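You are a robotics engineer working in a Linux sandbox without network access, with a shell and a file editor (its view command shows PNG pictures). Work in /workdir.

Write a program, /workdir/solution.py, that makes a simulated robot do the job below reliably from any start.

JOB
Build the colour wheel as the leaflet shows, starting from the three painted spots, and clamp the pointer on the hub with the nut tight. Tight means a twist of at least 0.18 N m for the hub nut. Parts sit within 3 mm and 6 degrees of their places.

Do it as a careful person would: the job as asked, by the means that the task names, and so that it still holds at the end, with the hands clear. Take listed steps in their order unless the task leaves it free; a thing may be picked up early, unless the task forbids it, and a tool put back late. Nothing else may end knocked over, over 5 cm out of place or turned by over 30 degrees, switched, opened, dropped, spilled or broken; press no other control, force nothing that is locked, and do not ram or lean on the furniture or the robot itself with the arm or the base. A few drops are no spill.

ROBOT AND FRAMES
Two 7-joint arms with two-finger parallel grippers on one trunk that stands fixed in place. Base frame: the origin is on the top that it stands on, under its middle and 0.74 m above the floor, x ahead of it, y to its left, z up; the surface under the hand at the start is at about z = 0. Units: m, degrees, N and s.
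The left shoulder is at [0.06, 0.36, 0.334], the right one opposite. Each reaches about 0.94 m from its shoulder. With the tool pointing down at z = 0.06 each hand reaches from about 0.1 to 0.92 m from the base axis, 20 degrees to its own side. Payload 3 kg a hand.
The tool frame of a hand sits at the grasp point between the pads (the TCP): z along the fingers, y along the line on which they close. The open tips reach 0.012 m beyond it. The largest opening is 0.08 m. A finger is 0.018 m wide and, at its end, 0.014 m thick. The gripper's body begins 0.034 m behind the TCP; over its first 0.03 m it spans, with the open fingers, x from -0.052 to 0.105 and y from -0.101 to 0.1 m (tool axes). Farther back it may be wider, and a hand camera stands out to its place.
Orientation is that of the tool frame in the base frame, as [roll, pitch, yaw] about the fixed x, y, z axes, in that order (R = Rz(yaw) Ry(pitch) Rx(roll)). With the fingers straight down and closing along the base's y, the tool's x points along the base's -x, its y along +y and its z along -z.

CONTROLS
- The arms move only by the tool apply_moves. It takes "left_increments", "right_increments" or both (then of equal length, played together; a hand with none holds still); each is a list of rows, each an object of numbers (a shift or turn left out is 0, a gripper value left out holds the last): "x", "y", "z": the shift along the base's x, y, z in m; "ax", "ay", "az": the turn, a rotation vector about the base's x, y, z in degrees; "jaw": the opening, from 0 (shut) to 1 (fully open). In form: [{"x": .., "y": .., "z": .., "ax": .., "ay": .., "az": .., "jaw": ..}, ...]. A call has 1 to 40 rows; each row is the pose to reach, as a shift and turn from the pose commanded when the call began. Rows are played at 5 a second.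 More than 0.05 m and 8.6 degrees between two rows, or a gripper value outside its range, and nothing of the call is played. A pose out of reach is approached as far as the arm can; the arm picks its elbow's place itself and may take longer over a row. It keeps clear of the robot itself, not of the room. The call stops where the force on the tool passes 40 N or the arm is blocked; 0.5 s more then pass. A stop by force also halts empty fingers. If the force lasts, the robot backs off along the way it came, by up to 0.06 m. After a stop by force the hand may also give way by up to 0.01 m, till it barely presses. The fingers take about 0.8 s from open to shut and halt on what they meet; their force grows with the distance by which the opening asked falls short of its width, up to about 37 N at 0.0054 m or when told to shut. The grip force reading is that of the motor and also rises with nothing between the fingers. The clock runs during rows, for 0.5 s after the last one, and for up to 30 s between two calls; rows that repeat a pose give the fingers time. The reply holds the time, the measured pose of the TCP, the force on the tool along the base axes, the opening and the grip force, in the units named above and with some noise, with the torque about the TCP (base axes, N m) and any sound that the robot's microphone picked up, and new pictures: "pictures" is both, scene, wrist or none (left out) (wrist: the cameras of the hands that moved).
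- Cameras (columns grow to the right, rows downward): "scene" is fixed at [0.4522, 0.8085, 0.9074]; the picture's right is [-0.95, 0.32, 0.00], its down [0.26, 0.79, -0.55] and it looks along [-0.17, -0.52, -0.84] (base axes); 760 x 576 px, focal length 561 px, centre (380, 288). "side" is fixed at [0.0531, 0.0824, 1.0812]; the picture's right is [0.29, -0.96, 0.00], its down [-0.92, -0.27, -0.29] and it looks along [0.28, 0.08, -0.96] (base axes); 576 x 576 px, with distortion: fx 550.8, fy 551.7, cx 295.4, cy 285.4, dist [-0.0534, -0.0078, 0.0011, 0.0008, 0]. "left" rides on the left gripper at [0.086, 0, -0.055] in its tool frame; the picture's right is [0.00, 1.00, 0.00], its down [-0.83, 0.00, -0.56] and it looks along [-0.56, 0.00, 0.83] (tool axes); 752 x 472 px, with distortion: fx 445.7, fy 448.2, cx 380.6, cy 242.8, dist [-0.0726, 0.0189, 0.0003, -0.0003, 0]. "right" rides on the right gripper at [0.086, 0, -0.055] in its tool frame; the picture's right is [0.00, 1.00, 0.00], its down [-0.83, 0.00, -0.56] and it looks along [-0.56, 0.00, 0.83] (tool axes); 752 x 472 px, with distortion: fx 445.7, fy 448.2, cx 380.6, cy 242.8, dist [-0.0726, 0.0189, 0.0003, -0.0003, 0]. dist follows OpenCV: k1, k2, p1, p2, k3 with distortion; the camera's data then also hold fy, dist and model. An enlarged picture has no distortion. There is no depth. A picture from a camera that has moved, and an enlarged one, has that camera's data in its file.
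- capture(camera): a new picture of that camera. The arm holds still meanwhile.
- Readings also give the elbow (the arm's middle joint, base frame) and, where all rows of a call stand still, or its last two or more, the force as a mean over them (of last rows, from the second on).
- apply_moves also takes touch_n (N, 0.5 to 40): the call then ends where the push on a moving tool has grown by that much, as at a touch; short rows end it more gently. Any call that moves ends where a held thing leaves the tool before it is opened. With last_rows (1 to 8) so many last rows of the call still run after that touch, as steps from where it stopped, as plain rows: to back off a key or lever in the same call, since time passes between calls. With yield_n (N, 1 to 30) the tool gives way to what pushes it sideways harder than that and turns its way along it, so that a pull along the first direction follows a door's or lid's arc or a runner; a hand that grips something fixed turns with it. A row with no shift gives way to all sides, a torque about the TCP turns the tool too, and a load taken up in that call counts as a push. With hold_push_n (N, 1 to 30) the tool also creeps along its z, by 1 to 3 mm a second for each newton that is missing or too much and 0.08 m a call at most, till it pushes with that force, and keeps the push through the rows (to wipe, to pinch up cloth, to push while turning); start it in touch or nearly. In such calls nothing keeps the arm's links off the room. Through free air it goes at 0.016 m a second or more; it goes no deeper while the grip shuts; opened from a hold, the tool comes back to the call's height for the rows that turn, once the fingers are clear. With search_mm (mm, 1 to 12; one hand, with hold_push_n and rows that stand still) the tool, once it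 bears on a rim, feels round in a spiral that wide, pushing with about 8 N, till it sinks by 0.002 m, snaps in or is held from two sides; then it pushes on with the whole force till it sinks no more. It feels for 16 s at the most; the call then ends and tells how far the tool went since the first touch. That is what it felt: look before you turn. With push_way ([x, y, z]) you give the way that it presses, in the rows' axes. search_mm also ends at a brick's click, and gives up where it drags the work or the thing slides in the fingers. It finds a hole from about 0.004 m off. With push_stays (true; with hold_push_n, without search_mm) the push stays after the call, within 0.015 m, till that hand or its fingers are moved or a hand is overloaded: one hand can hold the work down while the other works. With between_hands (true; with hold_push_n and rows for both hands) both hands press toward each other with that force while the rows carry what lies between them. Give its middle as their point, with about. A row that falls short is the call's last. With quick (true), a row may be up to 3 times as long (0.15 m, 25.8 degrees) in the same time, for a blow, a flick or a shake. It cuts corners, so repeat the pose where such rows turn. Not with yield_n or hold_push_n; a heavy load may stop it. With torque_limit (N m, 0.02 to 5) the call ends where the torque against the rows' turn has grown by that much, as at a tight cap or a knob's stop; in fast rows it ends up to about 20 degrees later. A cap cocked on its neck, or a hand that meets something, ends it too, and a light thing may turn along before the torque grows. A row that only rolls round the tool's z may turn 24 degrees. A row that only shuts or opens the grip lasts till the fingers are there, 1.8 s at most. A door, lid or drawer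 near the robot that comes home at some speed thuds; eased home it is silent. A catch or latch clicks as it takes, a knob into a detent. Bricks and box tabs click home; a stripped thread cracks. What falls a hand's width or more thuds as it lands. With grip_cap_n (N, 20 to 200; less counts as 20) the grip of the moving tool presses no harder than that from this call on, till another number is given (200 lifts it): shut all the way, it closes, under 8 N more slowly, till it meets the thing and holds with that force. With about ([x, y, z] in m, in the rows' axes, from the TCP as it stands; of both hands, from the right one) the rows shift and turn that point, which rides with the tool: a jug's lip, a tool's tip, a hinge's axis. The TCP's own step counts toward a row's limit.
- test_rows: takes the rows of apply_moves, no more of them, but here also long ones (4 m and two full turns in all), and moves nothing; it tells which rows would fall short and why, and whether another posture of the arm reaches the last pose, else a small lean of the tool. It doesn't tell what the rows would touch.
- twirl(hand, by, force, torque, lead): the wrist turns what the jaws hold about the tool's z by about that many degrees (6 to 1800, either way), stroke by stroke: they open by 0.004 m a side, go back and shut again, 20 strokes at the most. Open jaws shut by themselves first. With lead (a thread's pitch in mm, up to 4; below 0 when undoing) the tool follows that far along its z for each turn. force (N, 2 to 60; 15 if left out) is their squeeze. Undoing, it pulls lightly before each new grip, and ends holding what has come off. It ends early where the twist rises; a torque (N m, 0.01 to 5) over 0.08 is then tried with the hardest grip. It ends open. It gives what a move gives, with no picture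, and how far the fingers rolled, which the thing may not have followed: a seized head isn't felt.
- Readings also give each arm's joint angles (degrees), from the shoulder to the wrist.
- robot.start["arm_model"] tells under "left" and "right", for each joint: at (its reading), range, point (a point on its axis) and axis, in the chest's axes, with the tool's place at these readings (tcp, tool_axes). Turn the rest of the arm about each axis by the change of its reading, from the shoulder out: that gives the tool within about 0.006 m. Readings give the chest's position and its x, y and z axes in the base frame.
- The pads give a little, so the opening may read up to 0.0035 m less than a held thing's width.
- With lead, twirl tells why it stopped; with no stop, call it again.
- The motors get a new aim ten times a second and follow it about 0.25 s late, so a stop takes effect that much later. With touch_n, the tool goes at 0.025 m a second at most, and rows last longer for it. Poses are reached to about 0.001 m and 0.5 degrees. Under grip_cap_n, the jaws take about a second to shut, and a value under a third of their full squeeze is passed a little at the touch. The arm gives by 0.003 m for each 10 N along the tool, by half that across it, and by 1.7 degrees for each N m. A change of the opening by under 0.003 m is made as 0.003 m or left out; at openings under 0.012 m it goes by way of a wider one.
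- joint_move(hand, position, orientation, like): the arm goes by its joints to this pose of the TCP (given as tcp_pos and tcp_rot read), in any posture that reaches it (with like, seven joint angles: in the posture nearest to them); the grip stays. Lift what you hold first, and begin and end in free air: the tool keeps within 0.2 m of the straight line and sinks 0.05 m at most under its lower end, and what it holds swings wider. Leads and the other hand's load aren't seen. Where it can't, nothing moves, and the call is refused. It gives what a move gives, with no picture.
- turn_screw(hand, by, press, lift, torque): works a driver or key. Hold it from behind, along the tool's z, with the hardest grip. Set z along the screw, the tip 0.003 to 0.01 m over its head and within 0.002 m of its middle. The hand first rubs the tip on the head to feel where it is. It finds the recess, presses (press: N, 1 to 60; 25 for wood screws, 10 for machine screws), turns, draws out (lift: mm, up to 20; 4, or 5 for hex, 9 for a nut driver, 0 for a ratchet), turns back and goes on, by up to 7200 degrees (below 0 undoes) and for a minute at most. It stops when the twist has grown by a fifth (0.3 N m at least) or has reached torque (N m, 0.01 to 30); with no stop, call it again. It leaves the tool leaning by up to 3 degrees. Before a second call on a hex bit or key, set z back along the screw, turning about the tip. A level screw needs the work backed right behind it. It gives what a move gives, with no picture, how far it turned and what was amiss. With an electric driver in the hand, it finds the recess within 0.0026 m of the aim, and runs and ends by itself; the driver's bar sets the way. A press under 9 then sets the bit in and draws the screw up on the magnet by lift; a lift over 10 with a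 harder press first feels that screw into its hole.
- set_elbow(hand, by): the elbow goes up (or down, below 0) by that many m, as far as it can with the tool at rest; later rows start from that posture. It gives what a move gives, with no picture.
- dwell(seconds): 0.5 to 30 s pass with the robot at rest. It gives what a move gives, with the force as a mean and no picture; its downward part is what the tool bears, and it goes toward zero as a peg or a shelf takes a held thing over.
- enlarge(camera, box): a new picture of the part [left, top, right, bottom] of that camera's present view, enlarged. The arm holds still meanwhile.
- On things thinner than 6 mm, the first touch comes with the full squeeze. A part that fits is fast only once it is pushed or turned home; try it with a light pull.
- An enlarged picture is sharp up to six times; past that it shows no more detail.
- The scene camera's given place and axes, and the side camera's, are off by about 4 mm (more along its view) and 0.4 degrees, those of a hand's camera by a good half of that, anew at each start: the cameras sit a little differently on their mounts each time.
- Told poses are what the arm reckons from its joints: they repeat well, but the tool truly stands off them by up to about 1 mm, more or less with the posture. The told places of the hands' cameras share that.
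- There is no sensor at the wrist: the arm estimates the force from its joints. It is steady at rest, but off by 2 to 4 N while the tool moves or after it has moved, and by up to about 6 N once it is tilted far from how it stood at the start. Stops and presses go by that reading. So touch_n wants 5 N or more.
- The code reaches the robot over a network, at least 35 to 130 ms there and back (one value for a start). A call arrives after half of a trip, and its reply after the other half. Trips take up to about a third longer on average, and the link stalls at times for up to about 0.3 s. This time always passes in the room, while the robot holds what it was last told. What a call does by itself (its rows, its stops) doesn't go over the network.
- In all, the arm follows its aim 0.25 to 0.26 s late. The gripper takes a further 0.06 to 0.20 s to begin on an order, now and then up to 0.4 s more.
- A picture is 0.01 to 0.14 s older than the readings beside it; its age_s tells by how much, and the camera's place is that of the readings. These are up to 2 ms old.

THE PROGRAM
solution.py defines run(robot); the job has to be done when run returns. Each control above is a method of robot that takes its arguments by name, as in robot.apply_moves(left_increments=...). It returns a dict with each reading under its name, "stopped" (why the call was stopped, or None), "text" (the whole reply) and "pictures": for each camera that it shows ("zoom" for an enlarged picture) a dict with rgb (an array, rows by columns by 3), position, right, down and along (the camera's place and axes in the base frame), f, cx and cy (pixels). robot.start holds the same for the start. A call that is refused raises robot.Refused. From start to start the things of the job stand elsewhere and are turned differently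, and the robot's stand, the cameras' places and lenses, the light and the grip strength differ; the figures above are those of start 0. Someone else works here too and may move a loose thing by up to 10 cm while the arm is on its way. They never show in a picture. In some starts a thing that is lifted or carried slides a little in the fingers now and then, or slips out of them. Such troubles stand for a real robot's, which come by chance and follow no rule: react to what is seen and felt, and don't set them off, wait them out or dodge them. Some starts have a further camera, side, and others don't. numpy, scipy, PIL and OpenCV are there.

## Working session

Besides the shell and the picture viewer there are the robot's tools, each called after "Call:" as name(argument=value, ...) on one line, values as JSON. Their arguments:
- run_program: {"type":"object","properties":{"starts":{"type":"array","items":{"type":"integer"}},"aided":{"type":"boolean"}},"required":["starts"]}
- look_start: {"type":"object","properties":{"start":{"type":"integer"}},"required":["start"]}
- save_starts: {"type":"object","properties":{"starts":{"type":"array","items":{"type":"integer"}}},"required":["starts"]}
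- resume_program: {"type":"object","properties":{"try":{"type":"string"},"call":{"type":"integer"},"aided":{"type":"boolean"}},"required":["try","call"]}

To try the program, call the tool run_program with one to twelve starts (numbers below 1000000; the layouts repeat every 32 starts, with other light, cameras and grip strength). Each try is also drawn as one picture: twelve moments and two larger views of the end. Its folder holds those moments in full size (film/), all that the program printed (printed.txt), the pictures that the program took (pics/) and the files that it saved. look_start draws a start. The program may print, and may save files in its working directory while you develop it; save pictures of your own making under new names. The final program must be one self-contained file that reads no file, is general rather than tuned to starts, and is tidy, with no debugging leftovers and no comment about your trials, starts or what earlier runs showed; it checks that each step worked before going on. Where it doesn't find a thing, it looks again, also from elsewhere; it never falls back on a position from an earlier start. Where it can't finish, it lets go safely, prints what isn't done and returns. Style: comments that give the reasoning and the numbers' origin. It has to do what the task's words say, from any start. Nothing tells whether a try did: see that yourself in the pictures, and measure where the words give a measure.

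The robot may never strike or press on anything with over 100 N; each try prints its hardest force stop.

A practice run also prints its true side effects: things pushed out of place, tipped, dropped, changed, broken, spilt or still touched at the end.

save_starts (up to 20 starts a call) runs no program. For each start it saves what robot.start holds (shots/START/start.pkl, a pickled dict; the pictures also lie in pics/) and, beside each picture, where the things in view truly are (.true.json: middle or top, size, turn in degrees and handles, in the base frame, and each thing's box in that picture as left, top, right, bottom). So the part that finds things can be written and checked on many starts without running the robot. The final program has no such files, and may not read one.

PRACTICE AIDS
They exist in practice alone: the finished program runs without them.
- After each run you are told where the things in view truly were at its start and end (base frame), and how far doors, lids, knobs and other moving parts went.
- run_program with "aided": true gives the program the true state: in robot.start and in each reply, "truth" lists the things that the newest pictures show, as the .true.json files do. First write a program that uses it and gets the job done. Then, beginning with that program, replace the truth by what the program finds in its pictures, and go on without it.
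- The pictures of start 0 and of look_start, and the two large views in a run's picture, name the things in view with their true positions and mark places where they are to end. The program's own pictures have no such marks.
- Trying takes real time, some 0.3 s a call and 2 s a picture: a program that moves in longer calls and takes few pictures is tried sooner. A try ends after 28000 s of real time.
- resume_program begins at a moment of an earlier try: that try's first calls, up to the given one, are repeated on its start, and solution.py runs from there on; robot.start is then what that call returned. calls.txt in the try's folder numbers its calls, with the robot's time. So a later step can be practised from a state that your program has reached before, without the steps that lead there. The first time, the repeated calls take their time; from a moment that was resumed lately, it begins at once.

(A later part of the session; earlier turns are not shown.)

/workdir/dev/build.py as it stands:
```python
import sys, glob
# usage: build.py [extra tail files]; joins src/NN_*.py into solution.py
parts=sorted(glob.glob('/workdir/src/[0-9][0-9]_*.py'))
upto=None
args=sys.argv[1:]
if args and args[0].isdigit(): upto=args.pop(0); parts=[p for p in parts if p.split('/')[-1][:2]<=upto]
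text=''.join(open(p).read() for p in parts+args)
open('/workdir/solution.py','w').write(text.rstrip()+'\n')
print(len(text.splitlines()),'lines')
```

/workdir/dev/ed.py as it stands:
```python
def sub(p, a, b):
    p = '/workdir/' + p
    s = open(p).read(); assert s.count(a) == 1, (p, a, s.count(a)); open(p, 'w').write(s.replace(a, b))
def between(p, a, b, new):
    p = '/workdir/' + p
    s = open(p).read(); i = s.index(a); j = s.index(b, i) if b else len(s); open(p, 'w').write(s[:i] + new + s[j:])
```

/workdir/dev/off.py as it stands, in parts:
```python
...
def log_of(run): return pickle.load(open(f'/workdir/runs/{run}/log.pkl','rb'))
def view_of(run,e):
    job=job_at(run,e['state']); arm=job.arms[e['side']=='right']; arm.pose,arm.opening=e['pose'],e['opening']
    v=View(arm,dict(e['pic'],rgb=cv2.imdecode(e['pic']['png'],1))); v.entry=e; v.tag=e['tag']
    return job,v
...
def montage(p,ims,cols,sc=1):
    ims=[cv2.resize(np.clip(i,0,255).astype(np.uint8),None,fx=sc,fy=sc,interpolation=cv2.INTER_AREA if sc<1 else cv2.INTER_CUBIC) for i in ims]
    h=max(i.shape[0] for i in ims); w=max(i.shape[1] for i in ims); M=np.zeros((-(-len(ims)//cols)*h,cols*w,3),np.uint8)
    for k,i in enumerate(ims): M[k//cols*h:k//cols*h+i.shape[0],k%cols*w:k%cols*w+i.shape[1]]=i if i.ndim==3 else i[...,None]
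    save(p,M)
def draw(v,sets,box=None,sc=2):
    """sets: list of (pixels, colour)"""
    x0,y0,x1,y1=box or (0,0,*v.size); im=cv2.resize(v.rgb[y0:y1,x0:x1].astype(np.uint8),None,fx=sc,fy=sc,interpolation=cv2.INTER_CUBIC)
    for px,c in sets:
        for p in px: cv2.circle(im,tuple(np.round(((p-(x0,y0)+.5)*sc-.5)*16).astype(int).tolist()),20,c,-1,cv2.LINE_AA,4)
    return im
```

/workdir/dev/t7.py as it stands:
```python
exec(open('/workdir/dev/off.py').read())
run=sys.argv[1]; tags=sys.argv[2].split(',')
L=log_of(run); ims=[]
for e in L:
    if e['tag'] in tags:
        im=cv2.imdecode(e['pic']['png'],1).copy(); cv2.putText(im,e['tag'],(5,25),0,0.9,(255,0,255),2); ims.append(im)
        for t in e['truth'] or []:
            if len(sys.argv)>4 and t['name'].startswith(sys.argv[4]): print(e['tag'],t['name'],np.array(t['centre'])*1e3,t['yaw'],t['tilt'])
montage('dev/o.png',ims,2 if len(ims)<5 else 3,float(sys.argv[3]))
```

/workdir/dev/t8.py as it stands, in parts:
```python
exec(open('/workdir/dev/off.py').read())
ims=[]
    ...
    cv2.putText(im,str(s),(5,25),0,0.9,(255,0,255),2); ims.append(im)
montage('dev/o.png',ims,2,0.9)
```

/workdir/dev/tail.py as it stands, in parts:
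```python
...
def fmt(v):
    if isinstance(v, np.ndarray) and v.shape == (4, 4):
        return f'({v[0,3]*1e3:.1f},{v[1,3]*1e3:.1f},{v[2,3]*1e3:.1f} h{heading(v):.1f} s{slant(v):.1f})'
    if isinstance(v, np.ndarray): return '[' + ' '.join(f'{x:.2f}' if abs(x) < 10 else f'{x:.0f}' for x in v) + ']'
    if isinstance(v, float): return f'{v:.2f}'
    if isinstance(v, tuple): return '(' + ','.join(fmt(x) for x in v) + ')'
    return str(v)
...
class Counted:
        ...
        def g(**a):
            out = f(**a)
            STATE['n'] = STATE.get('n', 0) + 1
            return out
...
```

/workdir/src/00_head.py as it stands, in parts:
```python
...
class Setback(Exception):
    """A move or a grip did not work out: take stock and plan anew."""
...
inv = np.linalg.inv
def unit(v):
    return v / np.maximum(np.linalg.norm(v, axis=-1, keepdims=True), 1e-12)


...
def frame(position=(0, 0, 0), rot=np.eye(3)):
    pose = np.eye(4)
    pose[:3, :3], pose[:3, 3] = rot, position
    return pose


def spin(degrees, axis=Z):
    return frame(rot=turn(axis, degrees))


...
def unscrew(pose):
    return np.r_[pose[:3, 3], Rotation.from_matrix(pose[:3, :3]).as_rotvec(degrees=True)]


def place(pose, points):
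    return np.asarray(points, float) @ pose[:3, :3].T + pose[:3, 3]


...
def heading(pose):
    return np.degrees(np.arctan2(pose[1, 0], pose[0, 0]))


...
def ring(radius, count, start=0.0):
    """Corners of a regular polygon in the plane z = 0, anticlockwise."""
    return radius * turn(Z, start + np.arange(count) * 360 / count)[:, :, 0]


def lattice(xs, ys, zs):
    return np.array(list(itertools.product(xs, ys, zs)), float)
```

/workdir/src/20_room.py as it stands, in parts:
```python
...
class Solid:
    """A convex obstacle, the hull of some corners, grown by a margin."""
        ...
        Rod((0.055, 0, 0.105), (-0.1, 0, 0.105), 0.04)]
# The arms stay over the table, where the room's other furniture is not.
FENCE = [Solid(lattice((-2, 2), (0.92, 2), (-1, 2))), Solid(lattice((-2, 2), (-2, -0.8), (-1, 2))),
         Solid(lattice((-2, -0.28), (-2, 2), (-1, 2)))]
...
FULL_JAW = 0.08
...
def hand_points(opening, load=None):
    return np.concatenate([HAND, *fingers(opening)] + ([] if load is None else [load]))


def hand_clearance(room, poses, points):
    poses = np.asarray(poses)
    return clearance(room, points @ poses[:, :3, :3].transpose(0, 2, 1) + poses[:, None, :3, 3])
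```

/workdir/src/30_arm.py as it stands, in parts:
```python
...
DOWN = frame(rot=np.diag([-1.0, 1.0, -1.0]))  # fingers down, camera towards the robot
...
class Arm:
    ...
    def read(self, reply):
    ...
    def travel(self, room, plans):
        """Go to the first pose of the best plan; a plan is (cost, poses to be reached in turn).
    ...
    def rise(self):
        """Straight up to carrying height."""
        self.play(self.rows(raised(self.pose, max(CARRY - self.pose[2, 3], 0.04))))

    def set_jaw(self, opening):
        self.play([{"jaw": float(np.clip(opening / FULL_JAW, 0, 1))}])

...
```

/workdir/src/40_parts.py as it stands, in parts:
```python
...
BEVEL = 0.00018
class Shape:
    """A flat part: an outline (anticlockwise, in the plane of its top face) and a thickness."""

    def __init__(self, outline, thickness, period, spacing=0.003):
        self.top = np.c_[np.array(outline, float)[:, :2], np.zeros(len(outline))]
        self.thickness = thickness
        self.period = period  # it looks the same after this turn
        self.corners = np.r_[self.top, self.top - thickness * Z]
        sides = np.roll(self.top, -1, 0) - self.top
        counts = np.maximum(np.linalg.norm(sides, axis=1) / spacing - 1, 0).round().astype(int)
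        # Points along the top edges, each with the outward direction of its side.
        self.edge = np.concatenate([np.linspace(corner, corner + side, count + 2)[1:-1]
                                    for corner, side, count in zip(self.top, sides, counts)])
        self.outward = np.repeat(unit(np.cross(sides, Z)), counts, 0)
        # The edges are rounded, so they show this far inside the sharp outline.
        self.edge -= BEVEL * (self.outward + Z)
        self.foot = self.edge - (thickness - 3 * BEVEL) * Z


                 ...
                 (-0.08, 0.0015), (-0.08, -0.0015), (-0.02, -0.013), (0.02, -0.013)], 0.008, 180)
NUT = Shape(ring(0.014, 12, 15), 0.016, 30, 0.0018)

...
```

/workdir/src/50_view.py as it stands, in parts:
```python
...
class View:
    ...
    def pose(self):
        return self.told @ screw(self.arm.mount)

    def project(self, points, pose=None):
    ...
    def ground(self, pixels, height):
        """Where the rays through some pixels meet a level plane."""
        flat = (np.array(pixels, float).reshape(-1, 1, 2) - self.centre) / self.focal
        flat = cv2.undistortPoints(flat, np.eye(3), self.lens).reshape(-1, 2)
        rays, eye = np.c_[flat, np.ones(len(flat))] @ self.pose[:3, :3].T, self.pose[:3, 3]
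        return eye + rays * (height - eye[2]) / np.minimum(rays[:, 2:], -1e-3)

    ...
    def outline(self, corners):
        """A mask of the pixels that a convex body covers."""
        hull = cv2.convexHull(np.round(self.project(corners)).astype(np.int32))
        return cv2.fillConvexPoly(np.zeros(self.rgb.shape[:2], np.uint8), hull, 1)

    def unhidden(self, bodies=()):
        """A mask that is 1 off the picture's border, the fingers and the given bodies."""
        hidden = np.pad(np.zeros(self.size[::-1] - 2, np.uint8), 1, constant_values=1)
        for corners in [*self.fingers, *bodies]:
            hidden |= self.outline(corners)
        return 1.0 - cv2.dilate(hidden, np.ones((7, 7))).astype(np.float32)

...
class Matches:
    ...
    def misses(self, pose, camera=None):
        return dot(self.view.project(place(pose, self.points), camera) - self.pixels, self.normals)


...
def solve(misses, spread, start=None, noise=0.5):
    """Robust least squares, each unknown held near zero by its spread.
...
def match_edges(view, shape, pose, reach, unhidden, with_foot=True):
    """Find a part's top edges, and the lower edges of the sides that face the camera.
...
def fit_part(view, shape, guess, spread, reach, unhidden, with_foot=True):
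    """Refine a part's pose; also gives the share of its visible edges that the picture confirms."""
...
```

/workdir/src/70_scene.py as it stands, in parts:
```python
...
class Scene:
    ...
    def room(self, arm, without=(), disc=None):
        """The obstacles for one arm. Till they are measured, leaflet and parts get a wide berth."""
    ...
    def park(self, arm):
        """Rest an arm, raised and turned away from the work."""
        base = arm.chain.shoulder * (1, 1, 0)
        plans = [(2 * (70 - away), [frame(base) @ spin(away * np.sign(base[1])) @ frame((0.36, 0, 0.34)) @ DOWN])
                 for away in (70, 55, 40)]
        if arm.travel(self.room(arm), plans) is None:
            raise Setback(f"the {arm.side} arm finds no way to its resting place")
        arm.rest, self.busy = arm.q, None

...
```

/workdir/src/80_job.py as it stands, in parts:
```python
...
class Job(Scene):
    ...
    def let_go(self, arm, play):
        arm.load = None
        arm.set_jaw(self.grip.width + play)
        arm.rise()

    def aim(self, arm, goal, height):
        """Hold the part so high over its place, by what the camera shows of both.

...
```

Call:
run_program(starts=[1], aided=true)

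```text
start 1: the program ran to its end; ended at 6 s after 6 calls; force stops 0; side effects: none; picture: runs/028_start1/film.png
truly, at the start (base frame, m): colour wheel disc middle [0.355, 0.3, 0.028], turned -90.0 degrees; primrose tint tile middle [0.325, -0.148, 0.01], turned 75.0 degrees; peach tint tile middle [0.395, 0.003, 0.011], turned -90.0 degrees; rose tint tile middle [0.406, 0.627, 0.011], turned 151.0 degrees; lilac tint tile middle [0.206, -0.007, 0.011], turned -94.0 degrees; sky tint tile middle [0.363, 0.071, 0.011], turned -4.0 degrees; mint tint tile middle [0.376, 0.482, 0.011], turned 177.0 degrees; yellow hue tile middle [0.179, 0.503, 0.009], turned -5.0 degrees; yellow orange hue tile middle [0.285, 0.492, 0.011], turned 173.0 degrees; orange hue tile middle [0.315, 0.003, 0.011], turned -90.0 degrees; red orange hue tile middle [0.315, 0.689, 0.011], turned -90.0 degrees; red hue tile middle [0.471, -0.008, 0.011], turned -167.0 degrees; red violet hue tile middle [0.495, 0.728, 0.011], turned -18.0 degrees; violet hue tile middle [0.395, -0.089, 0.011], turned -90.0 degrees; blue violet hue tile middle [0.194, 0.591, 0.011], turned 130.0 degrees; blue hue tile middle [0.213, -0.128, 0.011], turned 96.0 degrees
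truly, at the end (base frame, m): colour wheel disc middle [0.355, 0.3, 0.028], turned -90.0 degrees; primrose tint tile middle [0.325, -0.148, 0.01], turned 75.0 degrees; peach tint tile middle [0.395, 0.003, 0.011], turned -90.0 degrees; rose tint tile middle [0.406, 0.627, 0.011], turned 151.0 degrees; lilac tint tile middle [0.206, -0.007, 0.011], turned -94.0 degrees; sky tint tile middle [0.363, 0.071, 0.011], turned -4.0 degrees; mint tint tile middle [0.376, 0.482, 0.011], turned 177.0 degrees; yellow hue tile middle [0.179, 0.503, 0.009], turned -5.0 degrees; yellow orange hue tile middle [0.285, 0.492, 0.011], turned 173.0 degrees; orange hue tile middle [0.315, 0.003, 0.011], turned -90.0 degrees; red orange hue tile middle [0.315, 0.689, 0.011], turned -90.0 degrees; red hue tile middle [0.471, -0.008, 0.011], turned -167.0 degrees; red violet hue tile middle [0.495, 0.728, 0.011], turned -18.0 degrees; violet hue tile middle [0.395, -0.089, 0.011], turned -90.0 degrees; blue violet hue tile middle [0.194, 0.591, 0.011], turned 130.0 degrees; blue hue tile middle [0.213, -0.128, 0.011], turned 96.0 degrees
None (439.4,75.6,359.9 h179.9 s0.1)
None (439.8,75.6,359.7 h179.9 s0.0)
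None (439.8,75.6,359.7 h179.9 s0.0)
None (439.8,75.6,359.7 h179.9 s0.0)
real 6 cpu 1 pictures 4 seated 0
```

```bash
cd /workdir && sed -i 's/(((0.35, -0.6, 0), 180, 34), .*55)):/(((0.35, -0.55, 0), 0, 34), ((0.55, -0.55, 0), 35, 34), ((0.15, -0.55, 0), -30, 34), ((0.35, -0.65, 0.15), 0, 55)):/' dev/x1.py && python3 dev/build.py dev/tail.py dev/x1.py && cat dev/x1.py
```

```text
1791 lines
def work(job):
    for arm in job.arms:
        x, y, z = arm.pose[:3, 3]
        arm.play(arm.rows(frame((min(x, 0.44), y, max(z, 0.36)), arm.pose[:3, :3])))
        arm.rest = arm.q
    arm = job.arms[1]
    for p, yaw, tip in (((0.35, -0.55, 0), 0, 34), ((0.55, -0.55, 0), 35, 34), ((0.15, -0.55, 0), -30, 34), ((0.35, -0.65, 0.15), 0, 55)):
        r = job.go(arm, [(0, [camera_over(np.array(p), 0.5, yaw, tip)])])
        print(r, fmt(arm.pose))
        arm.look()
    job.busy = None
```

Call:
run_program(starts=[1])

```text
start 1: the program ran to its end; ended at 14 s after 10 calls; force stops 0; side effects: none; picture: runs/029_start1/film.png
truly, at the start (base frame, m): colour wheel disc middle [0.355, 0.3, 0.028], turned -90.0 degrees; primrose tint tile middle [0.325, -0.148, 0.01], turned 75.0 degrees; peach tint tile middle [0.395, 0.003, 0.011], turned -90.0 degrees; rose tint tile middle [0.406, 0.627, 0.011], turned 151.0 degrees; lilac tint tile middle [0.206, -0.007, 0.011], turned -94.0 degrees; sky tint tile middle [0.363, 0.071, 0.011], turned -4.0 degrees; mint tint tile middle [0.376, 0.482, 0.011], turned 177.0 degrees; yellow hue tile middle [0.179, 0.503, 0.009], turned -5.0 degrees; yellow orange hue tile middle [0.285, 0.492, 0.011], turned 173.0 degrees; orange hue tile middle [0.315, 0.003, 0.011], turned -90.0 degrees; red orange hue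 tile middle [0.315, 0.689, 0.011], turned -90.0 degrees; red hue tile middle [0.471, -0.008, 0.011], turned -167.0 degrees; red violet hue tile middle [0.495, 0.728, 0.011], turned -18.0 degrees; violet hue tile middle [0.395, -0.089, 0.011], turned -90.0 degrees; blue violet hue tile middle [0.194, 0.591, 0.011], turned 130.0 degrees; blue hue tile middle [0.213, -0.128, 0.011], turned 96.0 degrees
truly, at the end (base frame, m): colour wheel disc middle [0.355, 0.3, 0.028], turned -90.0 degrees; primrose tint tile middle [0.325, -0.148, 0.01], turned 75.0 degrees; peach tint tile middle [0.395, 0.003, 0.011], turned -90.0 degrees; rose tint tile middle [0.406, 0.627, 0.011], turned 151.0 degrees; lilac tint tile middle [0.206, -0.007, 0.011], turned -94.0 degrees; sky tint tile middle [0.363, 0.071, 0.011], turned -4.0 degrees; mint tint tile middle [0.376, 0.482, 0.011], turned 177.0 degrees; yellow hue tile middle [0.179, 0.503, 0.009], turned -5.0 degrees; yellow orange hue tile middle [0.285, 0.492, 0.011], turned 173.0 degrees; orange hue tile middle [0.315, 0.003, 0.011], turned -90.0 degrees; red orange hue tile middle [0.315, 0.689, 0.011], turned -90.0 degrees; red hue tile middle [0.471, -0.008, 0.011], turned -167.0 degrees; red violet hue tile middle [0.495, 0.728, 0.011], turned -18.0 degrees; violet hue tile middle [0.395, -0.089, 0.011], turned -90.0 degrees; blue violet hue tile middle [0.194, 0.591, 0.011], turned 130.0 degrees; blue hue tile middle [0.213, -0.128, 0.011], turned 96.0 degrees
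0 (349.6,-356.8,358.9 h90.1 s0.1)
0 (439.6,-391.2,359.3 h125.1 s0.2)
0 (247.0,-382.3,359.3 h59.8 s0.2)
0 (350.5,-340.6,416.0 h89.9 s20.9)
real 11 cpu 1 pictures 4 seated 0
```

```bash
cd /workdir && cat > dev/t9.py <<'EOF'
exec(open('/workdir/dev/off.py').read())
run=sys.argv[1]; ims=[]
for e in log_of(run):
    job,v=view_of(run,e); im=np.clip(v.rgb*1.6,0,255).astype(np.uint8).copy()
    for y in (-0.5,-0.6,-0.7,-0.8):
        px=v.project(lattice(np.linspace(0,0.7,30),[y],[0])).astype(np.int32); cv2.polylines(im,[px],False,(255,0,0),1); cv2.putText(im,str(y),tuple(px[15].tolist()),0,0.5,(255,255,0))
    print(v.pose[:3,3]); ims.append(im)
montage('dev/o.png',ims,2,0.9)
EOF
python3 dev/t9.py $(ls runs | tail -1)
```

```text
[ 0.35 -0.27  0.41]
[ 0.39 -0.32  0.41]
[ 0.29 -0.31  0.41]
[ 0.35 -0.24  0.44]
```

View /workdir/dev/o.png

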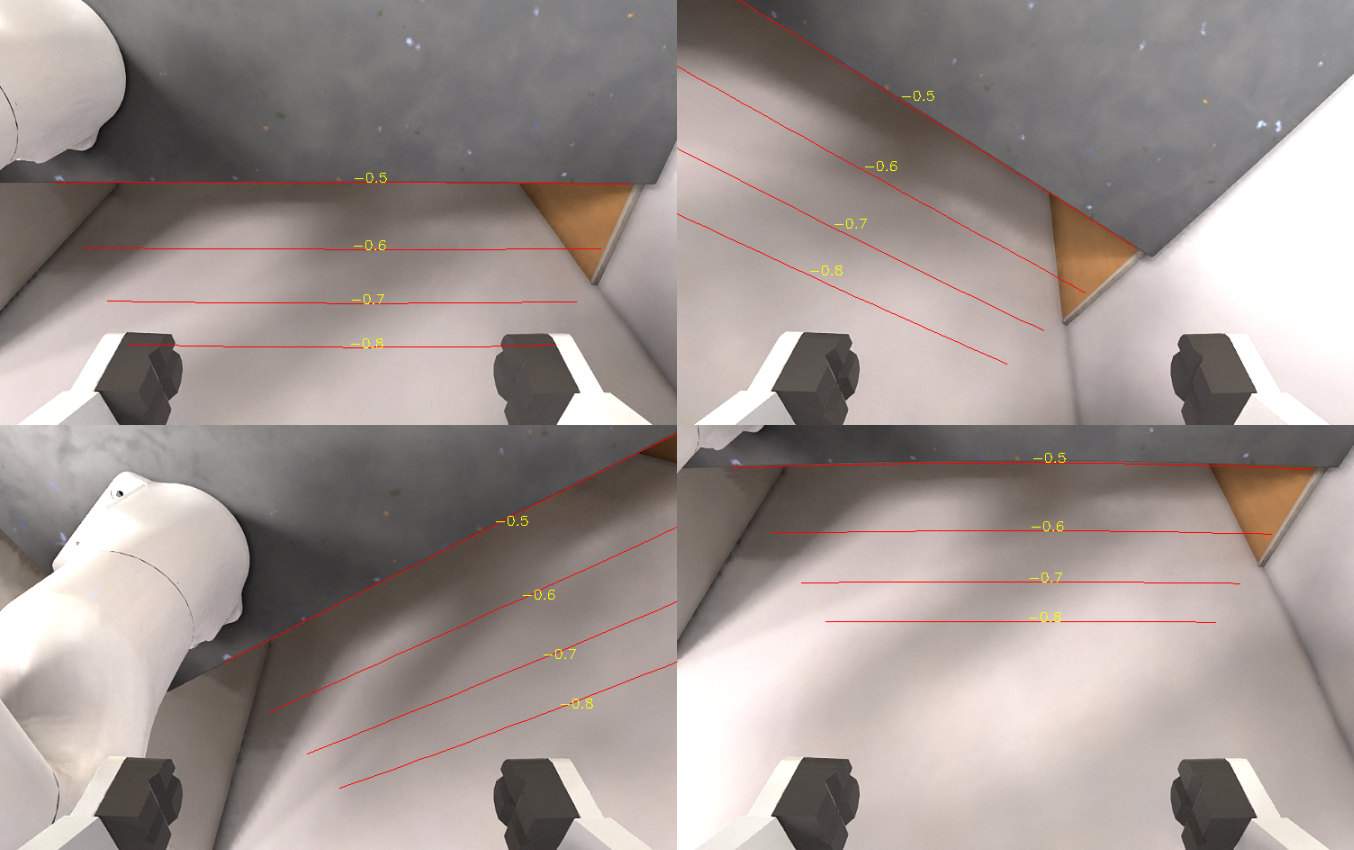

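```bash
cd /workdir && cat > dev/t9.py <<'EOF'
exec(open('/workdir/dev/off.py').read())
run=sys.argv[1]; V=[view_of(run,e)[1] for e in log_of(run)]
def ray(k,px):
    px=(np.array(px,float)-(677*(k%2),425*(k//2)))/0.9
    v=V[k]; g=v.ground(px,-1.0)[0]; return v.pose[:3,3],unit(g-v.pose[:3,3])
def tri(obs):
    A=0;b=0
    for k,px in obs:
        o,d=ray(k,px); M=np.eye(3)-np.outer(d,d); A=A+M; b=b+M@o
    return np.linalg.solve(A,b)
print('corner',np.round(tri([(0,(597,284)),(1,(1067,323)),(3,(1262,566))])*1e3))
print('table corner',np.round(tri([(0,(657,183)),(1,(1152,257)),(3,(1338,466))])*1e3))
# vertical edges: intersect horizontal bearing lines
def vert(obs):
    A=[];b=[]
    for k,px in obs:
        o,d=ray(k,px); n=unit(np.array([-d[1],d[0]])); A.append(n); b.append(n@o[:2])
    return np.linalg.lstsq(np.array(A),np.array(b),rcond=None)[0]
print('room corner',np.round(vert([(0,(521,184)),(1,(1050,194)),(3,(1211,465))])*1e3))
print('cupboard',np.round(vert([(0,(118,184)),(0,(20,292)),(2,(271,642)),(2,(228,790)),(3,(785,467)),(3,(720,560))])*1e3))
EOF
python3 dev/t9.py 029_start1
```

```text
corner [ 730. -676.  -14.]
table corner [ 738. -501.   -7.]
room corner [ 771. -725.]
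cupboard [-136. -685.]
```

```bash
cd /workdir && cat > dev/t9.py <<'EOF'
exec(open('/workdir/dev/off.py').read())
ims=[]
for spec in sys.argv[1:]:
    run,tags=spec.split(':')
    for e in log_of(run):
        if e['tag'] in tags.split(','):
            job,v=view_of(run,e); sets=[]
            for what,k in e.get('notes',[]):
                if what in('held','pick') and k.get('pose') is not None:
                    sets.append((v.project(place(k['pose'],np.r_[NUT.edge,NUT.foot])),(0,255,0)))
            if job.grip and v.arm.load is not None: sets.append((v.project(place(v.tool@inv(job.grip.tool),NUT.edge)),(255,0,0)))
            c=sets[0][0].mean(0).astype(int); box=(c[0]-110,max(c[1]-110,0),c[0]+110,min(c[1]+110,472))
            ims+=[draw(v,[],box,2),draw(v,sets,box,2)]
montage('dev/o.png',ims,4,0.78)
EOF
python3 dev/t9.py 027_start10:426,432,434 027_start0:446 027_start13:489,495; awk '$1>=300 && $1<=322' runs/027_start13/notes.txt | grep -v -E " (part|disc) " | cut -c1-250;  sed -n '310,316p' runs/027_start13/calls.txt
```

```text
300 557s c73 state 
300 557s c73 plan name=yellow-green arm=left cost=0.00 firm=True
303 562s c74 pick name=yellow-green pose=(406.1,-1.5,17.4 h0.5 s0.0)
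305 566s c74 down off=[0.04 -0.11 -0.10 0.00 0.20 -0.10] q=[45 28 0.90 135 -1.90 17 -42]
306 568s c74 shut d=-0.80 force=[-0.50 -1.00 1.30]
307 569s c74 state 
309 572s c75 held name=yellow-green q=1.00 pose=(448.8,253.2,79.7 h30.1 s0.9) first=0 d=[0.12 -0.20 0.17 1.00 -0.00 0.03]
310 573s c75 align off=[-0.22 0.28 0.64 -0.15 -0.35 0.03]
311 574s c75 held name=yellow-green q=1.00 pose=(448.4,254.1,40.8 h30.0 s0.3) first=0 d=[-0.16 -0.11 0.39 -0.05 -0.21 -0.13]
312 575s c75 align off=[-0.05 -0.41 -0.11 -0.14 0.11 0.11]
313 576s c75 in left=1.02 off=[-0.19 0.20 -1.02 0.36 0.30 -0.09] force=[-0.50 -0.80 5.00] q=[11 18 3.60 153 -0.10 8.40 -45]
314 578s c75 stopped why=stopped in row 1 (left hand): the force on the tool passed its limit at 40 N (the readings are from after the stop); the commanded pose is now the measured one
316 580s c75 check name=yellow-green q=1.00 pose=(448.2,253.9,26.8 h29.9 s0.2) lift=0.08 d=[-0.15 -0.14 -0.00 0.09 -0.10 -0.24] close=True
316 580s c75 state 
318 583s c75 check name=red q=1.00 pose=(301.8,107.1,27.4 h-120.2 s0.1) lift=-0.11 d=[-0.23 -0.03 -0.12 -0.00 0.03 -0.22] close=False TRUE err [-0.21 -0.91 0.87] yaw -0.2 tilt 0
318 583s c75 check name=yellow q=1.00 pose=(462.1,199.8,27.3 h-0.2 s0.1) lift=-0.01 d=[-0.05 0.18 -0.01 -0.00 0.00 -0.27] close=False TRUE err [0.11 -0.20 0.77] yaw -0.2 tilt 0
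318 583s c75 check name=blue q=1.00 pose=(301.6,292.5,27.0 h120.0 s0.2) lift=-0.07 d=[0.27 -0.10 -0.08 -0.00 0.03 -0.01] close=False TRUE err [0.57 -0.52 0.47] yaw 0.0 tilt 0
318 583s c75 check name=orange q=1.00 pose=(408.8,106.8,27.5 h-59.9 s0.1) lift=0.02 d=[0.20 0.03 0.01 -0.00 0.01 0.04] close=False TRUE err [-0.17 -0.23 1.01] yaw 0.1 tilt 0
318 583s c75 check name=violet q=1.00 pose=(247.7,199.4,27.1 h179.7 s0.1) lift=-0.20 d=[0.44 0.16 -0.20 0.00 0.01 -0.31] close=False TRUE err [-0.28 -0.65 0.56] yaw -0.3 tilt 0
318 583s c75 check name=green q=1.00 pose=(408.3,292.6,27.1 h60.0 s0.1) lift=0.02 d=[0.13 0.46 0.02 -0.00 -0.00 -0.03] close=False
318 583s c75 check name=yellow-orange q=1.00 pose=(447.6,145.6,27.4 h-30.2 s0.1) lift=-0.00 d=[0.09 -0.61 -0.01 -0.00 0.01 -0.24] close=False TRUE err [-0.38 -0.46 0.90] yaw -0.2 tilt 0
318 583s c75 check name=red-orange q=1.00 pose=(355.5,92.4,27.6 h-89.7 s0.1) lift=0.04 d=[0.18 0.25 0.04 -0.00 0.01 0.30] close=False TRUE err [0.47 -0.62 1.07] yaw 0.3 tilt 0
318 583s c75 check name=red-violet q=1.00 pose=(262.6,146.0,27.2 h-149.6 s0.1) lift=-0.18 d=[-0.10 0.07 -0.18 -0.01 0.00 0.34] close=False TRUE err [-0.36 -1.00 0.71] yaw 0.4 tilt 0
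318 583s c75 check name=blue-violet q=0.98 pose=(262.7,253.0,26.8 h150.1 s0.2) lift=-0.28 d=[-0.17 -0.10 -0.30 0.00 0.05 0.09] close=False TRUE err [-0.33 0.01 0.34] yaw 0.1 tilt 0
318 583s c75 check name=blue-green q=1.00 pose=(355.6,306.7,27.1 h89.9 s0.1) lift=0.03 d=[0.12 -0.47 0.03 0.00 0.00 -0.09] close=False
318 583s c75 check name=yellow-green q=1.00 pose=(447.4,252.9,27.0 h29.8 s0.2) lift=-0.17 d=[-0.40 0.01 -0.18 -0.00 0.03 -0.19] close=False
318 583s c75 state 
318 583s c75 plan name=primrose arm=left cost=48.00 firm=True
321 589s c76 pick name=primrose pose=(207.9,-236.6,18.1 h122.7 s0.0) TRUE err [0.94 0.43 0.56] yaw -0.3 tilt 0
310 573.1 s apply_moves
311 574.0 s apply_moves
312 574.9 s apply_moves
313 576.1 s apply_moves
314 577.8 s apply_moves
315 578.8 s apply_moves
316 579.7 s apply_moves
```

View /workdir/dev/o.png

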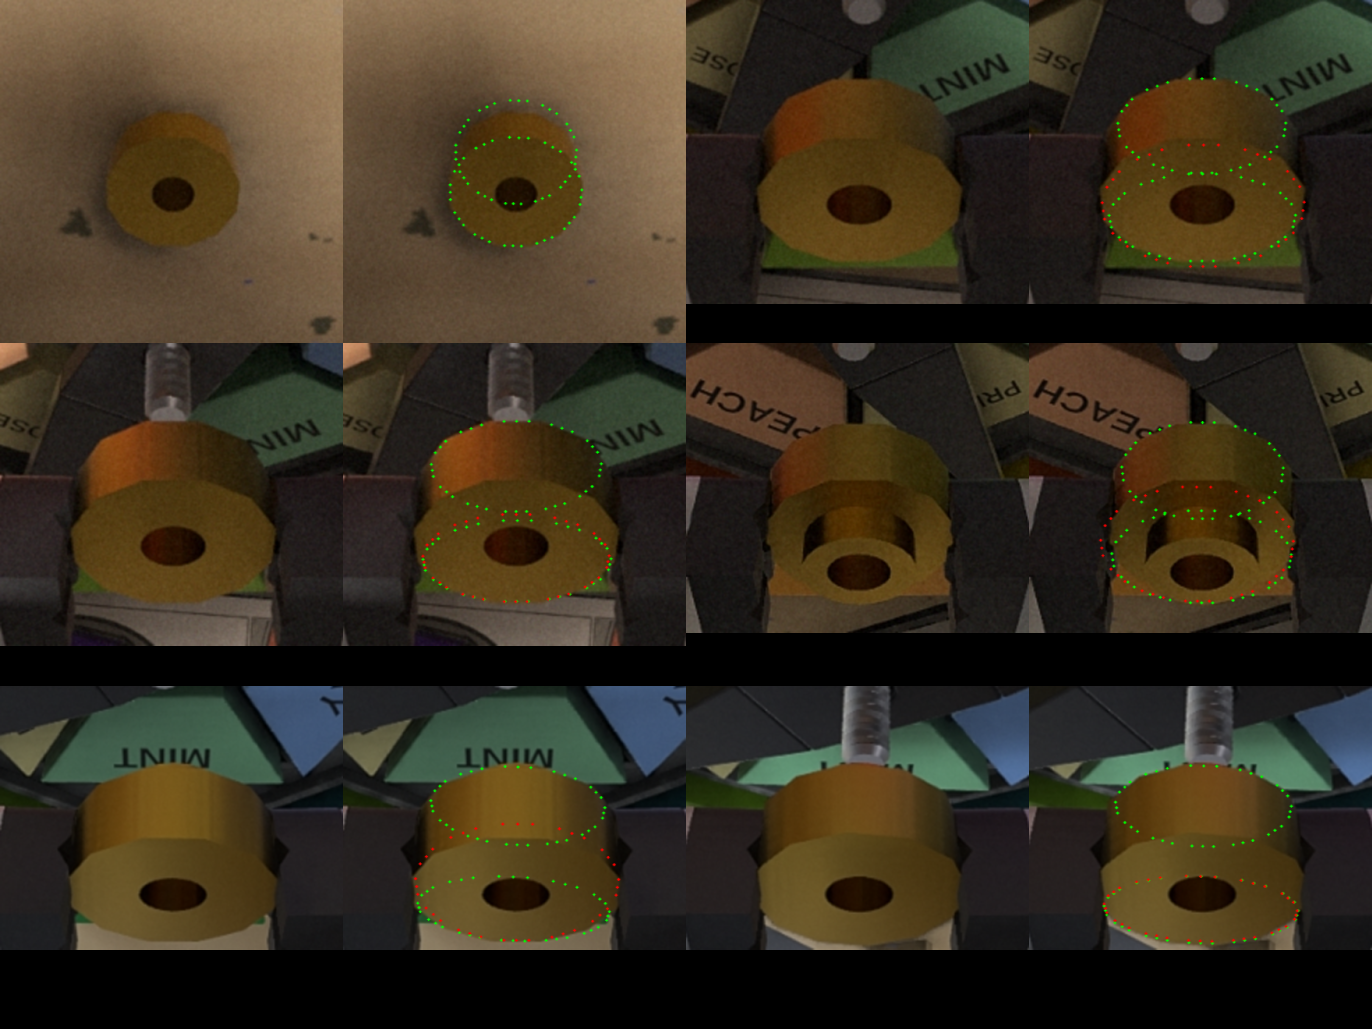

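```bash
cd /workdir && grep -l "left the tool" runs/*/notes.txt | while read f; do echo $f $(grep -c "left the tool" $f) picks $(grep -c " shut " $f); grep -B4 "left the tool" $f | grep -E "plan|pick|left the" | cut -c1-150; done; echo; for f in runs/02[0-7]*/notes.txt; do echo -n "$f:$(grep -c ' shut ' $f) "; done; cat > dev/t9.py <<'EOF'
exec(open('/workdir/dev/off.py').read())
ims=[]
def get(run,tag):
    e=[e for e in log_of(run) if e['tag']==tag][0]; return view_of(run,e)
# head thickness from the upright views
for run,tag in (('027_start10','426'),('027_start10','432'),('027_start13','483')):
    job,v=get(run,tag)
    for th in (0.009,0.010,0.011,0.012,0.013):
        S=Shape(ring(0.014,12,15),th,30,0.0018)
        if v.arm.load is not None: g=v.tool@inv(job.grip.tool); sp=(0.001,0.001,0.001,0.5,0.5,3)
        else: g=[k['pose'] for w,k in v.entry['notes'] if w=='pick'][0]; g=frame((*g[:2,3],0.0204))@spin(heading(g)); sp=(0.002,0.002,0.0001,0.1,0.1,5)
        p,q=fit_part(v,S,g,sp,0.003,v.unhidden()); m=match_edges(v,S,p,0.001,v.unhidden())
        print(run,tag,th,round(q,2),fmt(unscrew(inv(g)@p)*[1e3,1e3,1e3,1,1,1]),'rms',np.sqrt(np.mean(m.misses(p)**2)).round(2))
job,v=get('027_start0','440'); g=[k['pose'] for w,k in v.entry['notes'] if w=='pick'][0]
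c=v.project(g[None,:3,3])[0].astype(int); box=(c[0]-60,c[1]-70,c[0]+60,c[1]+60)
S=Shape(ring(0.014,12,15),0.011,30,0.0018); g=frame((*g[:2,3],0.0044+0.011))@spin(heading(g))
p,q=fit_part(v,S,g,(0.002,0.002,0.0001,0.1,0.1,5),0.003,v.unhidden()); print(q,fmt(p))
ims+=[draw(v,[],box,4),draw(v,[(v.project(place(p,np.r_[S.edge,S.foot])),(0,255,0)),(v.project(place(p,np.r_[ring(0.008,24),ring(0.008,24)+0.005*Z])),(255,0,0))],box,4)]
montage('dev/o.png',ims,2,1)
EOF
python3 dev/t9.py
```

```text
runs/026_start23/notes.txt 2 picks 6
41 114s c36 pick name=red pose=(344.7,-5.7,18.0 h-0.1 s0.0) TRUE err [-0.27 -0.69 0.51] yaw -0.1 tilt 0
45 120s c36 stopped why=stopped in row 3 (right hand): the held thing left the tool; the commanded pose is now the measured one
82 197s c43 stopped why=stopped (left hand): the held thing left the tool; the commanded pose is now the measured one
runs/027_start0/notes.txt 1 picks 24
417 698s c78 pick name=nut pose=(505.2,-43.4,19.1 h9.9 s0.0)
422 705s c78 stopped why=stopped (left hand): the held thing left the tool; the commanded pose is now the measured one

runs/020_start10/notes.txt:0 runs/021_start10/notes.txt:0 runs/022_start10/notes.txt:0 runs/023_start10/notes.txt:23 runs/024_start10/notes.txt:0 runs/025_start23/notes.txt:5 runs/025_start25/notes.txt:3 runs/025_start3/notes.txt:3 runs/025_start8/notes.txt:4 runs/026_start23/notes.txt:6 runs/026_start25/notes.txt:4 runs/026_start3/notes.txt:4 runs/026_start8/notes.txt:3 runs/027_start0/notes.txt:24 runs/027_start1/notes.txt:0 runs/027_start10/notes.txt:25 runs/027_start13/notes.txt:27 027_start10 426 0.009 0.91 [-0.18 0.02 0.09 0.01 0.00 0.05] rms 0.9
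027_start10 426 0.01 1.0 [-0.09 0.03 0.07 0.01 -0.00 -0.35] rms 0.43
027_start10 426 0.011 1.0 [0.10 0.04 0.02 0.01 -0.03 -0.60] rms 0.36
027_start10 426 0.012 0.99 [0.27 0.05 -0.03 0.00 -0.05 -0.73] rms 0.73
027_start10 426 0.013 0.89 [0.05 0.02 0.03 0.00 -0.02 -0.71] rms 0.99
027_start10 432 0.009 0.89 [-2.92 -0.17 1.10 0.12 0.78 -0.07] rms 1.62
027_start10 432 0.01 0.99 [-1.92 -0.10 0.43 0.06 0.33 0.13] rms 0.88
027_start10 432 0.011 0.99 [-0.20 -0.11 -0.71 0.07 -0.43 0.32] rms 0.67
027_start10 432 0.012 0.93 [1.18 -0.12 -1.61 0.09 -1.07 -0.15] rms 1.2
027_start10 432 0.013 0.9 [0.95 -0.11 -1.49 0.12 -1.09 -0.12] rms 1.3
027_start13 483 0.009 0.89 [-1.36 -0.87 0.10 0.00 -0.02 0.10] rms 0.87
027_start13 483 0.01 1.0 [-1.23 -0.79 0.08 0.00 -0.02 0.47] rms 0.4
027_start13 483 0.011 1.0 [-1.02 -0.67 0.02 0.01 -0.02 0.73] rms 0.32
027_start13 483 0.012 1.0 [-0.93 -0.63 -0.01 0.02 -0.03 0.02] rms 0.8
027_start13 483 0.013 0.88 [-1.03 -0.71 0.02 0.01 -0.03 0.74] rms 1.08
0.8981481481481481 (412.6,52.7,15.5 h23.4 s0.0)
```

View /workdir/dev/o.png

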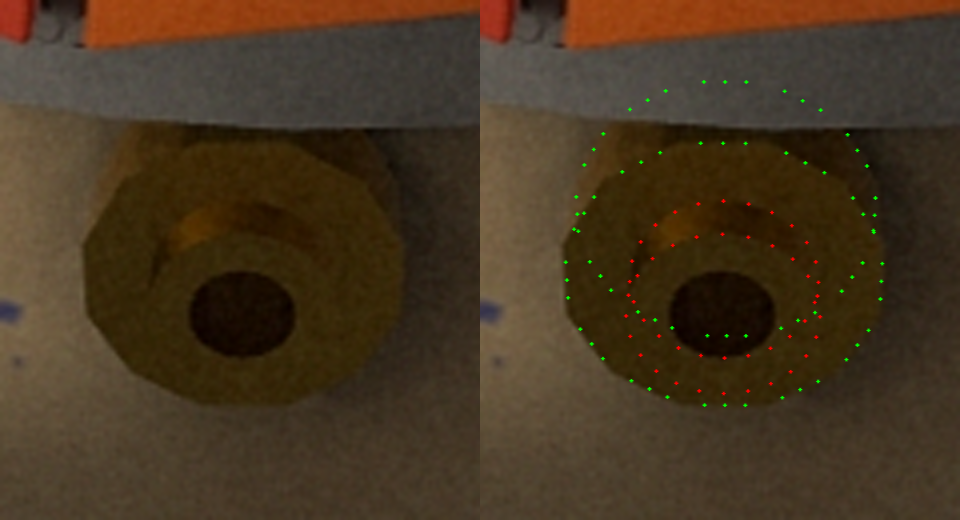

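```bash
cd /workdir && awk '$1>=38 && $1<=135' runs/026_start23/notes.txt | grep -v -E " (part|disc|state|align) " | cut -c1-200; echo; awk '$1>=420 && $1<=440' runs/027_start0/notes.txt | grep -v -E " (disc|state|align) " | cut -c1-200; python3 dev/t7.py 027_start13 311,316 0.9
```

```text
38 79s c35 plan name=red arm=right cost=0.00 firm=True
41 114s c36 pick name=red pose=(344.7,-5.7,18.0 h-0.1 s0.0) TRUE err [-0.27 -0.69 0.51] yaw -0.1 tilt 0
43 117s c36 down off=[-0.19 0.43 -0.09 0.20 -0.20 -0.20] q=[50 24 1.20 144 -2.40 12 -37]
44 119s c36 shut d=-1.20 force=[-0.80 -0.50 1.10]
45 120s c36 stopped why=stopped in row 3 (right hand): the held thing left the tool; the commanded pose is now the measured one
53 138s c40 plan name=red arm=right cost=0.00 firm=True
58 154s c41 pick name=red pose=(343.5,-6.4,17.2 h-0.4 s0.0) TRUE err [-0.50 -1.37 -0.28] yaw 0.6 tilt 0
60 157s c41 down off=[-0.93 0.01 -0.28 0.00 -0.10 0.07] q=[9.40 31 33 140 -52 21 -181]
61 159s c41 shut d=-1.20 force=[0.30 0.10 2.60]
64 164s c41 held name=red q=1.00 pose=(252.3,104.5,79.1 h-120.1 s0.8) first=0 d=[0.81 1.47 -0.32 0.78 0.15 -0.01] TRUE err [-0.65 -0.57 0.58] yaw -0.1 tilt 0
66 166s c41 held name=red q=1.00 pose=(250.8,106.2,40.9 h-119.8 s1.3) first=0 d=[0.21 0.30 -0.28 -1.18 -0.13 -0.09] TRUE err [-1.31 -0.80 0.39] yaw 0.2 tilt 1
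68 168s c41 in left=-0.59 off=[-0.10 0.43 0.58 0.02 -0.07 -0.13] force=[-1.20 -1.50 2.90] q=[65 27 2.70 134 -5.00 18 -79]
71 171s c41 check name=red q=1.00 pose=(251.1,105.8,27.3 h-120.0 s1.2) lift=0.92 d=[0.05 0.35 0.15 1.02 -0.52 -0.06] close=True TRUE err [-0.83 -1.29 0.79] yaw 0.0 tilt 0
71 171s c42 plan name=blue arm=left cost=54.00 firm=True
76 185s c43 pick name=blue pose=(203.7,-231.6,17.5 h-17.8 s0.0) TRUE err [-0.30 0.37 -0.05] yaw 0.2 tilt 0
78 189s c43 down off=[0.29 -0.26 0.09 -0.01 0.10 -0.08] q=[72 38 4.60 117 8.60 17 -40]
79 190s c43 shut d=-1.10 force=[1.60 -1.90 -0.70]
81 195s c43 split share=0.70 q=[92 13 -38 152 106 -0.40 -65] goal=[104 5.42 -61 166 147 -9.40 -74]
82 197s c43 stopped why=stopped (left hand): the held thing left the tool; the commanded pose is now the measured one
90 217s c47 plan name=blue arm=right cost=0.00 firm=True
93 224s c47 pick name=blue pose=(299.2,258.0,32.1 h101.7 s0.0) TRUE err [-0.82 -1.01 0.57] yaw -0.3 tilt 0
95 227s c47 down off=[0.19 -0.56 0.87 -0.20 0.10 0.32] q=[71 44 -2.00 99 2.70 36 56]
96 229s c47 shut d=-0.90 force=[0.00 -0.70 0.20]
98 232s c47 split share=0.70 q=[62 42 12 97 -12 44 55] goal=[57 43 19 96 -18 44 54]
99 233s c47 split share=0.70 q=[59 43 16 96 -15 44 54] goal=[57 43 19 96 -18 44 54]
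100 234s c47 split share=0.50 q=[59 43 16 96 -16 44 53] goal=[57 43 19 96 -18 44 54]
100 234s c47 refused a=[59 43 16 96 -16 44 53] b=[57 43 19 96 -18 44 54]
105 248s c49 stopped why=stopped in row 9 (right hand): the force on the tool changed by as much as was asked; the commanded pose now lies on the row's line, as far along as the tool got
105 248s c49 put name=blue pose=(393.7,0.0,17.6 h0.0 s0.0) left=-0.39 TRUE err [-0.30 0.00 0.09] yaw 0.0 tilt 0
107 251s c49 plan name=blue arm=right cost=0.00 firm=True
110 257s c50 pick name=blue pose=(393.7,-0.4,18.0 h0.2 s0.0) TRUE err [-0.27 -0.45 0.50] yaw 0.2 tilt 0
112 260s c50 down off=[-0.15 0.03 0.20 0.20 -0.00 -0.34] q=[45 27 2.00 137 -3.80 16 -40]
113 262s c50 shut d=-1.20 force=[-1.90 -0.30 1.90]
116 267s c50 held name=blue q=1.00 pose=(249.5,291.0,80.0 h119.5 s1.2) first=0 d=[-0.76 0.87 0.58 -1.34 0.11 -0.45] TRUE err [0.64 -0.92 1.48] yaw -0.5 tilt 0
118 269s c50 held name=blue q=1.00 pose=(251.2,291.8,41.9 h119.8 s0.4) first=0 d=[-0.32 -0.00 0.05 -0.56 0.04 -0.26] TRUE err [0.21 -1.20 1.45] yaw -0.2 tilt 1
120 271s c50 in left=1.27 off=[0.34 0.09 -1.29 0.19 0.03 -0.17] force=[1.20 0.10 2.90] q=[56 50 20 92 -21 43 -126]
123 274s c50 check name=blue q=1.00 pose=(251.5,292.2,27.5 h120.2 s0.6) lift=0.35 d=[0.02 -0.25 0.03 -0.28 -0.45 0.26] close=True TRUE err [0.48 -0.78 1.00] yaw 0.2 tilt 0
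126 289s c55 drag name=yellow arm=left shift=[45 0.00 0.00] tool=(219.7,435.5,32.3 h-12.0 s5.0)
128 291s c56 SETBACK why=the yellow is not where it was

420 702s c78 shut d=-1.55 force=[2.60 -2.50 2.60]
422 705s c78 stopped why=stopped (left hand): the held thing left the tool; the commanded pose is now the measured one
422 705s c78 SETBACK why=a part slipped out of the fingers
427 713s c79 part name=nut pose=(412.7,52.8,21.2 h22.9 s4.4) cost=1.03 q=1.14 tone=(45.47,0.63)
427 713s c80 plan name=nut arm=right cost=0.00 firm=True
432 726s c80 SETBACK why=the nut is not where it was
437 737s c81 part name=nut pose=(413.1,52.1,20.0 h23.2 s0.1) cost=0.96 q=1.17 tone=(45.35,0.66)
437 737s c82 plan name=nut arm=right cost=0.00 firm=True
440 743s c82 part name=nut pose=(412.2,53.7,17.2 h22.8 s0.3) cost=-1.45 q=1.08 tone=(42.62,0.75)
440 743s c82 pick name=nut pose=(412.2,53.7,17.2 h22.8 s0.0)
```

View /workdir/dev/o.png

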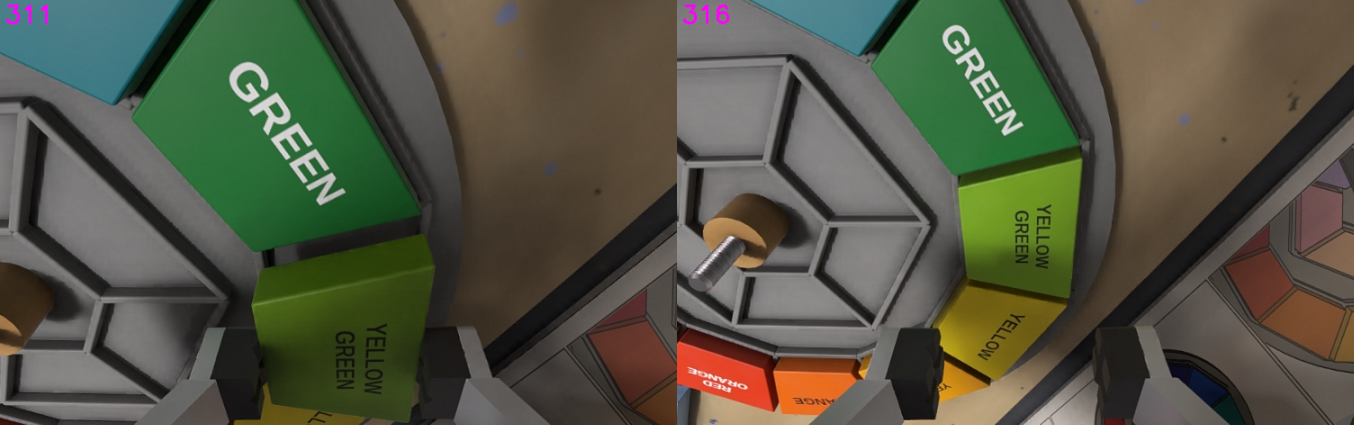

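```bash
cd /workdir && cat > dev/e1.py <<'EOF'
exec(open('dev/ed.py').read())
sub('src/20_room.py','''# The arms stay over the table, where the room's other furniture is not.
FENCE = [Solid(lattice((-2, 2), (0.92, 2), (-1, 2))), Solid(lattice((-2, 2), (-2, -0.8), (-1, 2))),''',
'''# The arms stay near the table. It stands in a corner, with a wall from 0.68 m to the right on.
FENCE = [Solid(lattice((-2, 2), (0.92, 2), (-1, 2))), Solid(lattice((-2, 2), (-2, -0.63), (-1, 2))),''')
between('src/70_scene.py','''        base = arm.chain.shoulder * (1, 1, 0)''','''            raise Setback(f"the {arm.side} arm finds no way''','''        base, room = arm.chain.shoulder * (1, 1, 0), self.room(arm)
        poses = [frame(base) @ spin(away * np.sign(base[1])) @ frame((0.36, 0, 0.34)) @ DOWN
                 for away in range(70, 0, -15)]
        gaps = hand_clearance(room, poses, hand_points(FULL_JAW))
        if arm.travel(room, [(30 * k, [pose]) for k, pose in enumerate(poses) if gaps[k] > 0.015]) is None:
''')
sub('src/40_parts.py','''    """A flat part: an outline (anticlockwise, in the plane of its top face) and a thickness."""

    def __init__(self, outline, thickness, period, spacing=0.003):''','''    """A flat part: an outline (anticlockwise, in the plane of its top face) and a thickness.

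    collar is the lower piece of that thickness in which the part is narrower than its outline.
    """

    def __init__(self, outline, thickness, period, spacing=0.003, collar=0.0):''')
sub('src/40_parts.py','self.edge - (thickness - 3 * BEVEL) * Z','self.edge - (thickness - collar - 3 * BEVEL) * Z')
sub('src/40_parts.py','0.016, 30, 0.0018)','0.016, 30, 0.0018, 0.005)')
sub('src/80_job.py','''        arm.load = None
        arm.set_jaw(self.grip.width + play)
        arm.rise()''','''        arm.load = None
        for _ in range(3):  # a stop by force halts the fingers too
            arm.set_jaw(self.grip.width + play)
            if not arm.stopped:
                break
        arm.rise()''')
EOF
python3 dev/e1.py; cat dev/ed.py; sed -n '/def park/,/def look_at/p' src/70_scene.py; python3 dev/build.py dev/tail.py; grep " state" runs/027_start10/notes.txt | tail -4;  echo "027_start10 423" > dev/resume.txt
```

```text
def sub(p, a, b):
    p = '/workdir/' + p
    s = open(p).read(); assert s.count(a) == 1, (p, a, s.count(a)); open(p, 'w').write(s.replace(a, b))
def between(p, a, b, new):
    p = '/workdir/' + p
    s = open(p).read(); i = s.index(a); j = s.index(b, i) if b else len(s); open(p, 'w').write(s[:i] + new + s[j:])
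    def park(self, arm):
        """Rest an arm, raised and turned away from the work."""
        base, room = arm.chain.shoulder * (1, 1, 0), self.room(arm)
        poses = [frame(base) @ spin(away * np.sign(base[1])) @ frame((0.36, 0, 0.34)) @ DOWN
                 for away in range(70, 0, -15)]
        gaps = hand_clearance(room, poses, hand_points(FULL_JAW))
        if arm.travel(room, [(30 * k, [pose]) for k, pose in enumerate(poses) if gaps[k] > 0.015]) is None:
            raise Setback(f"the {arm.side} arm finds no way to its resting place")
        arm.rest, self.busy = arm.q, None

    def look_at(self, arm, point, height, yaws=range(0, 360, 30), tips=(0, 17, 34)):
1787 lines
411 668s c75 state 
421 682s c76 state 
423 685s c76 state 
430 694s c77 state 
```

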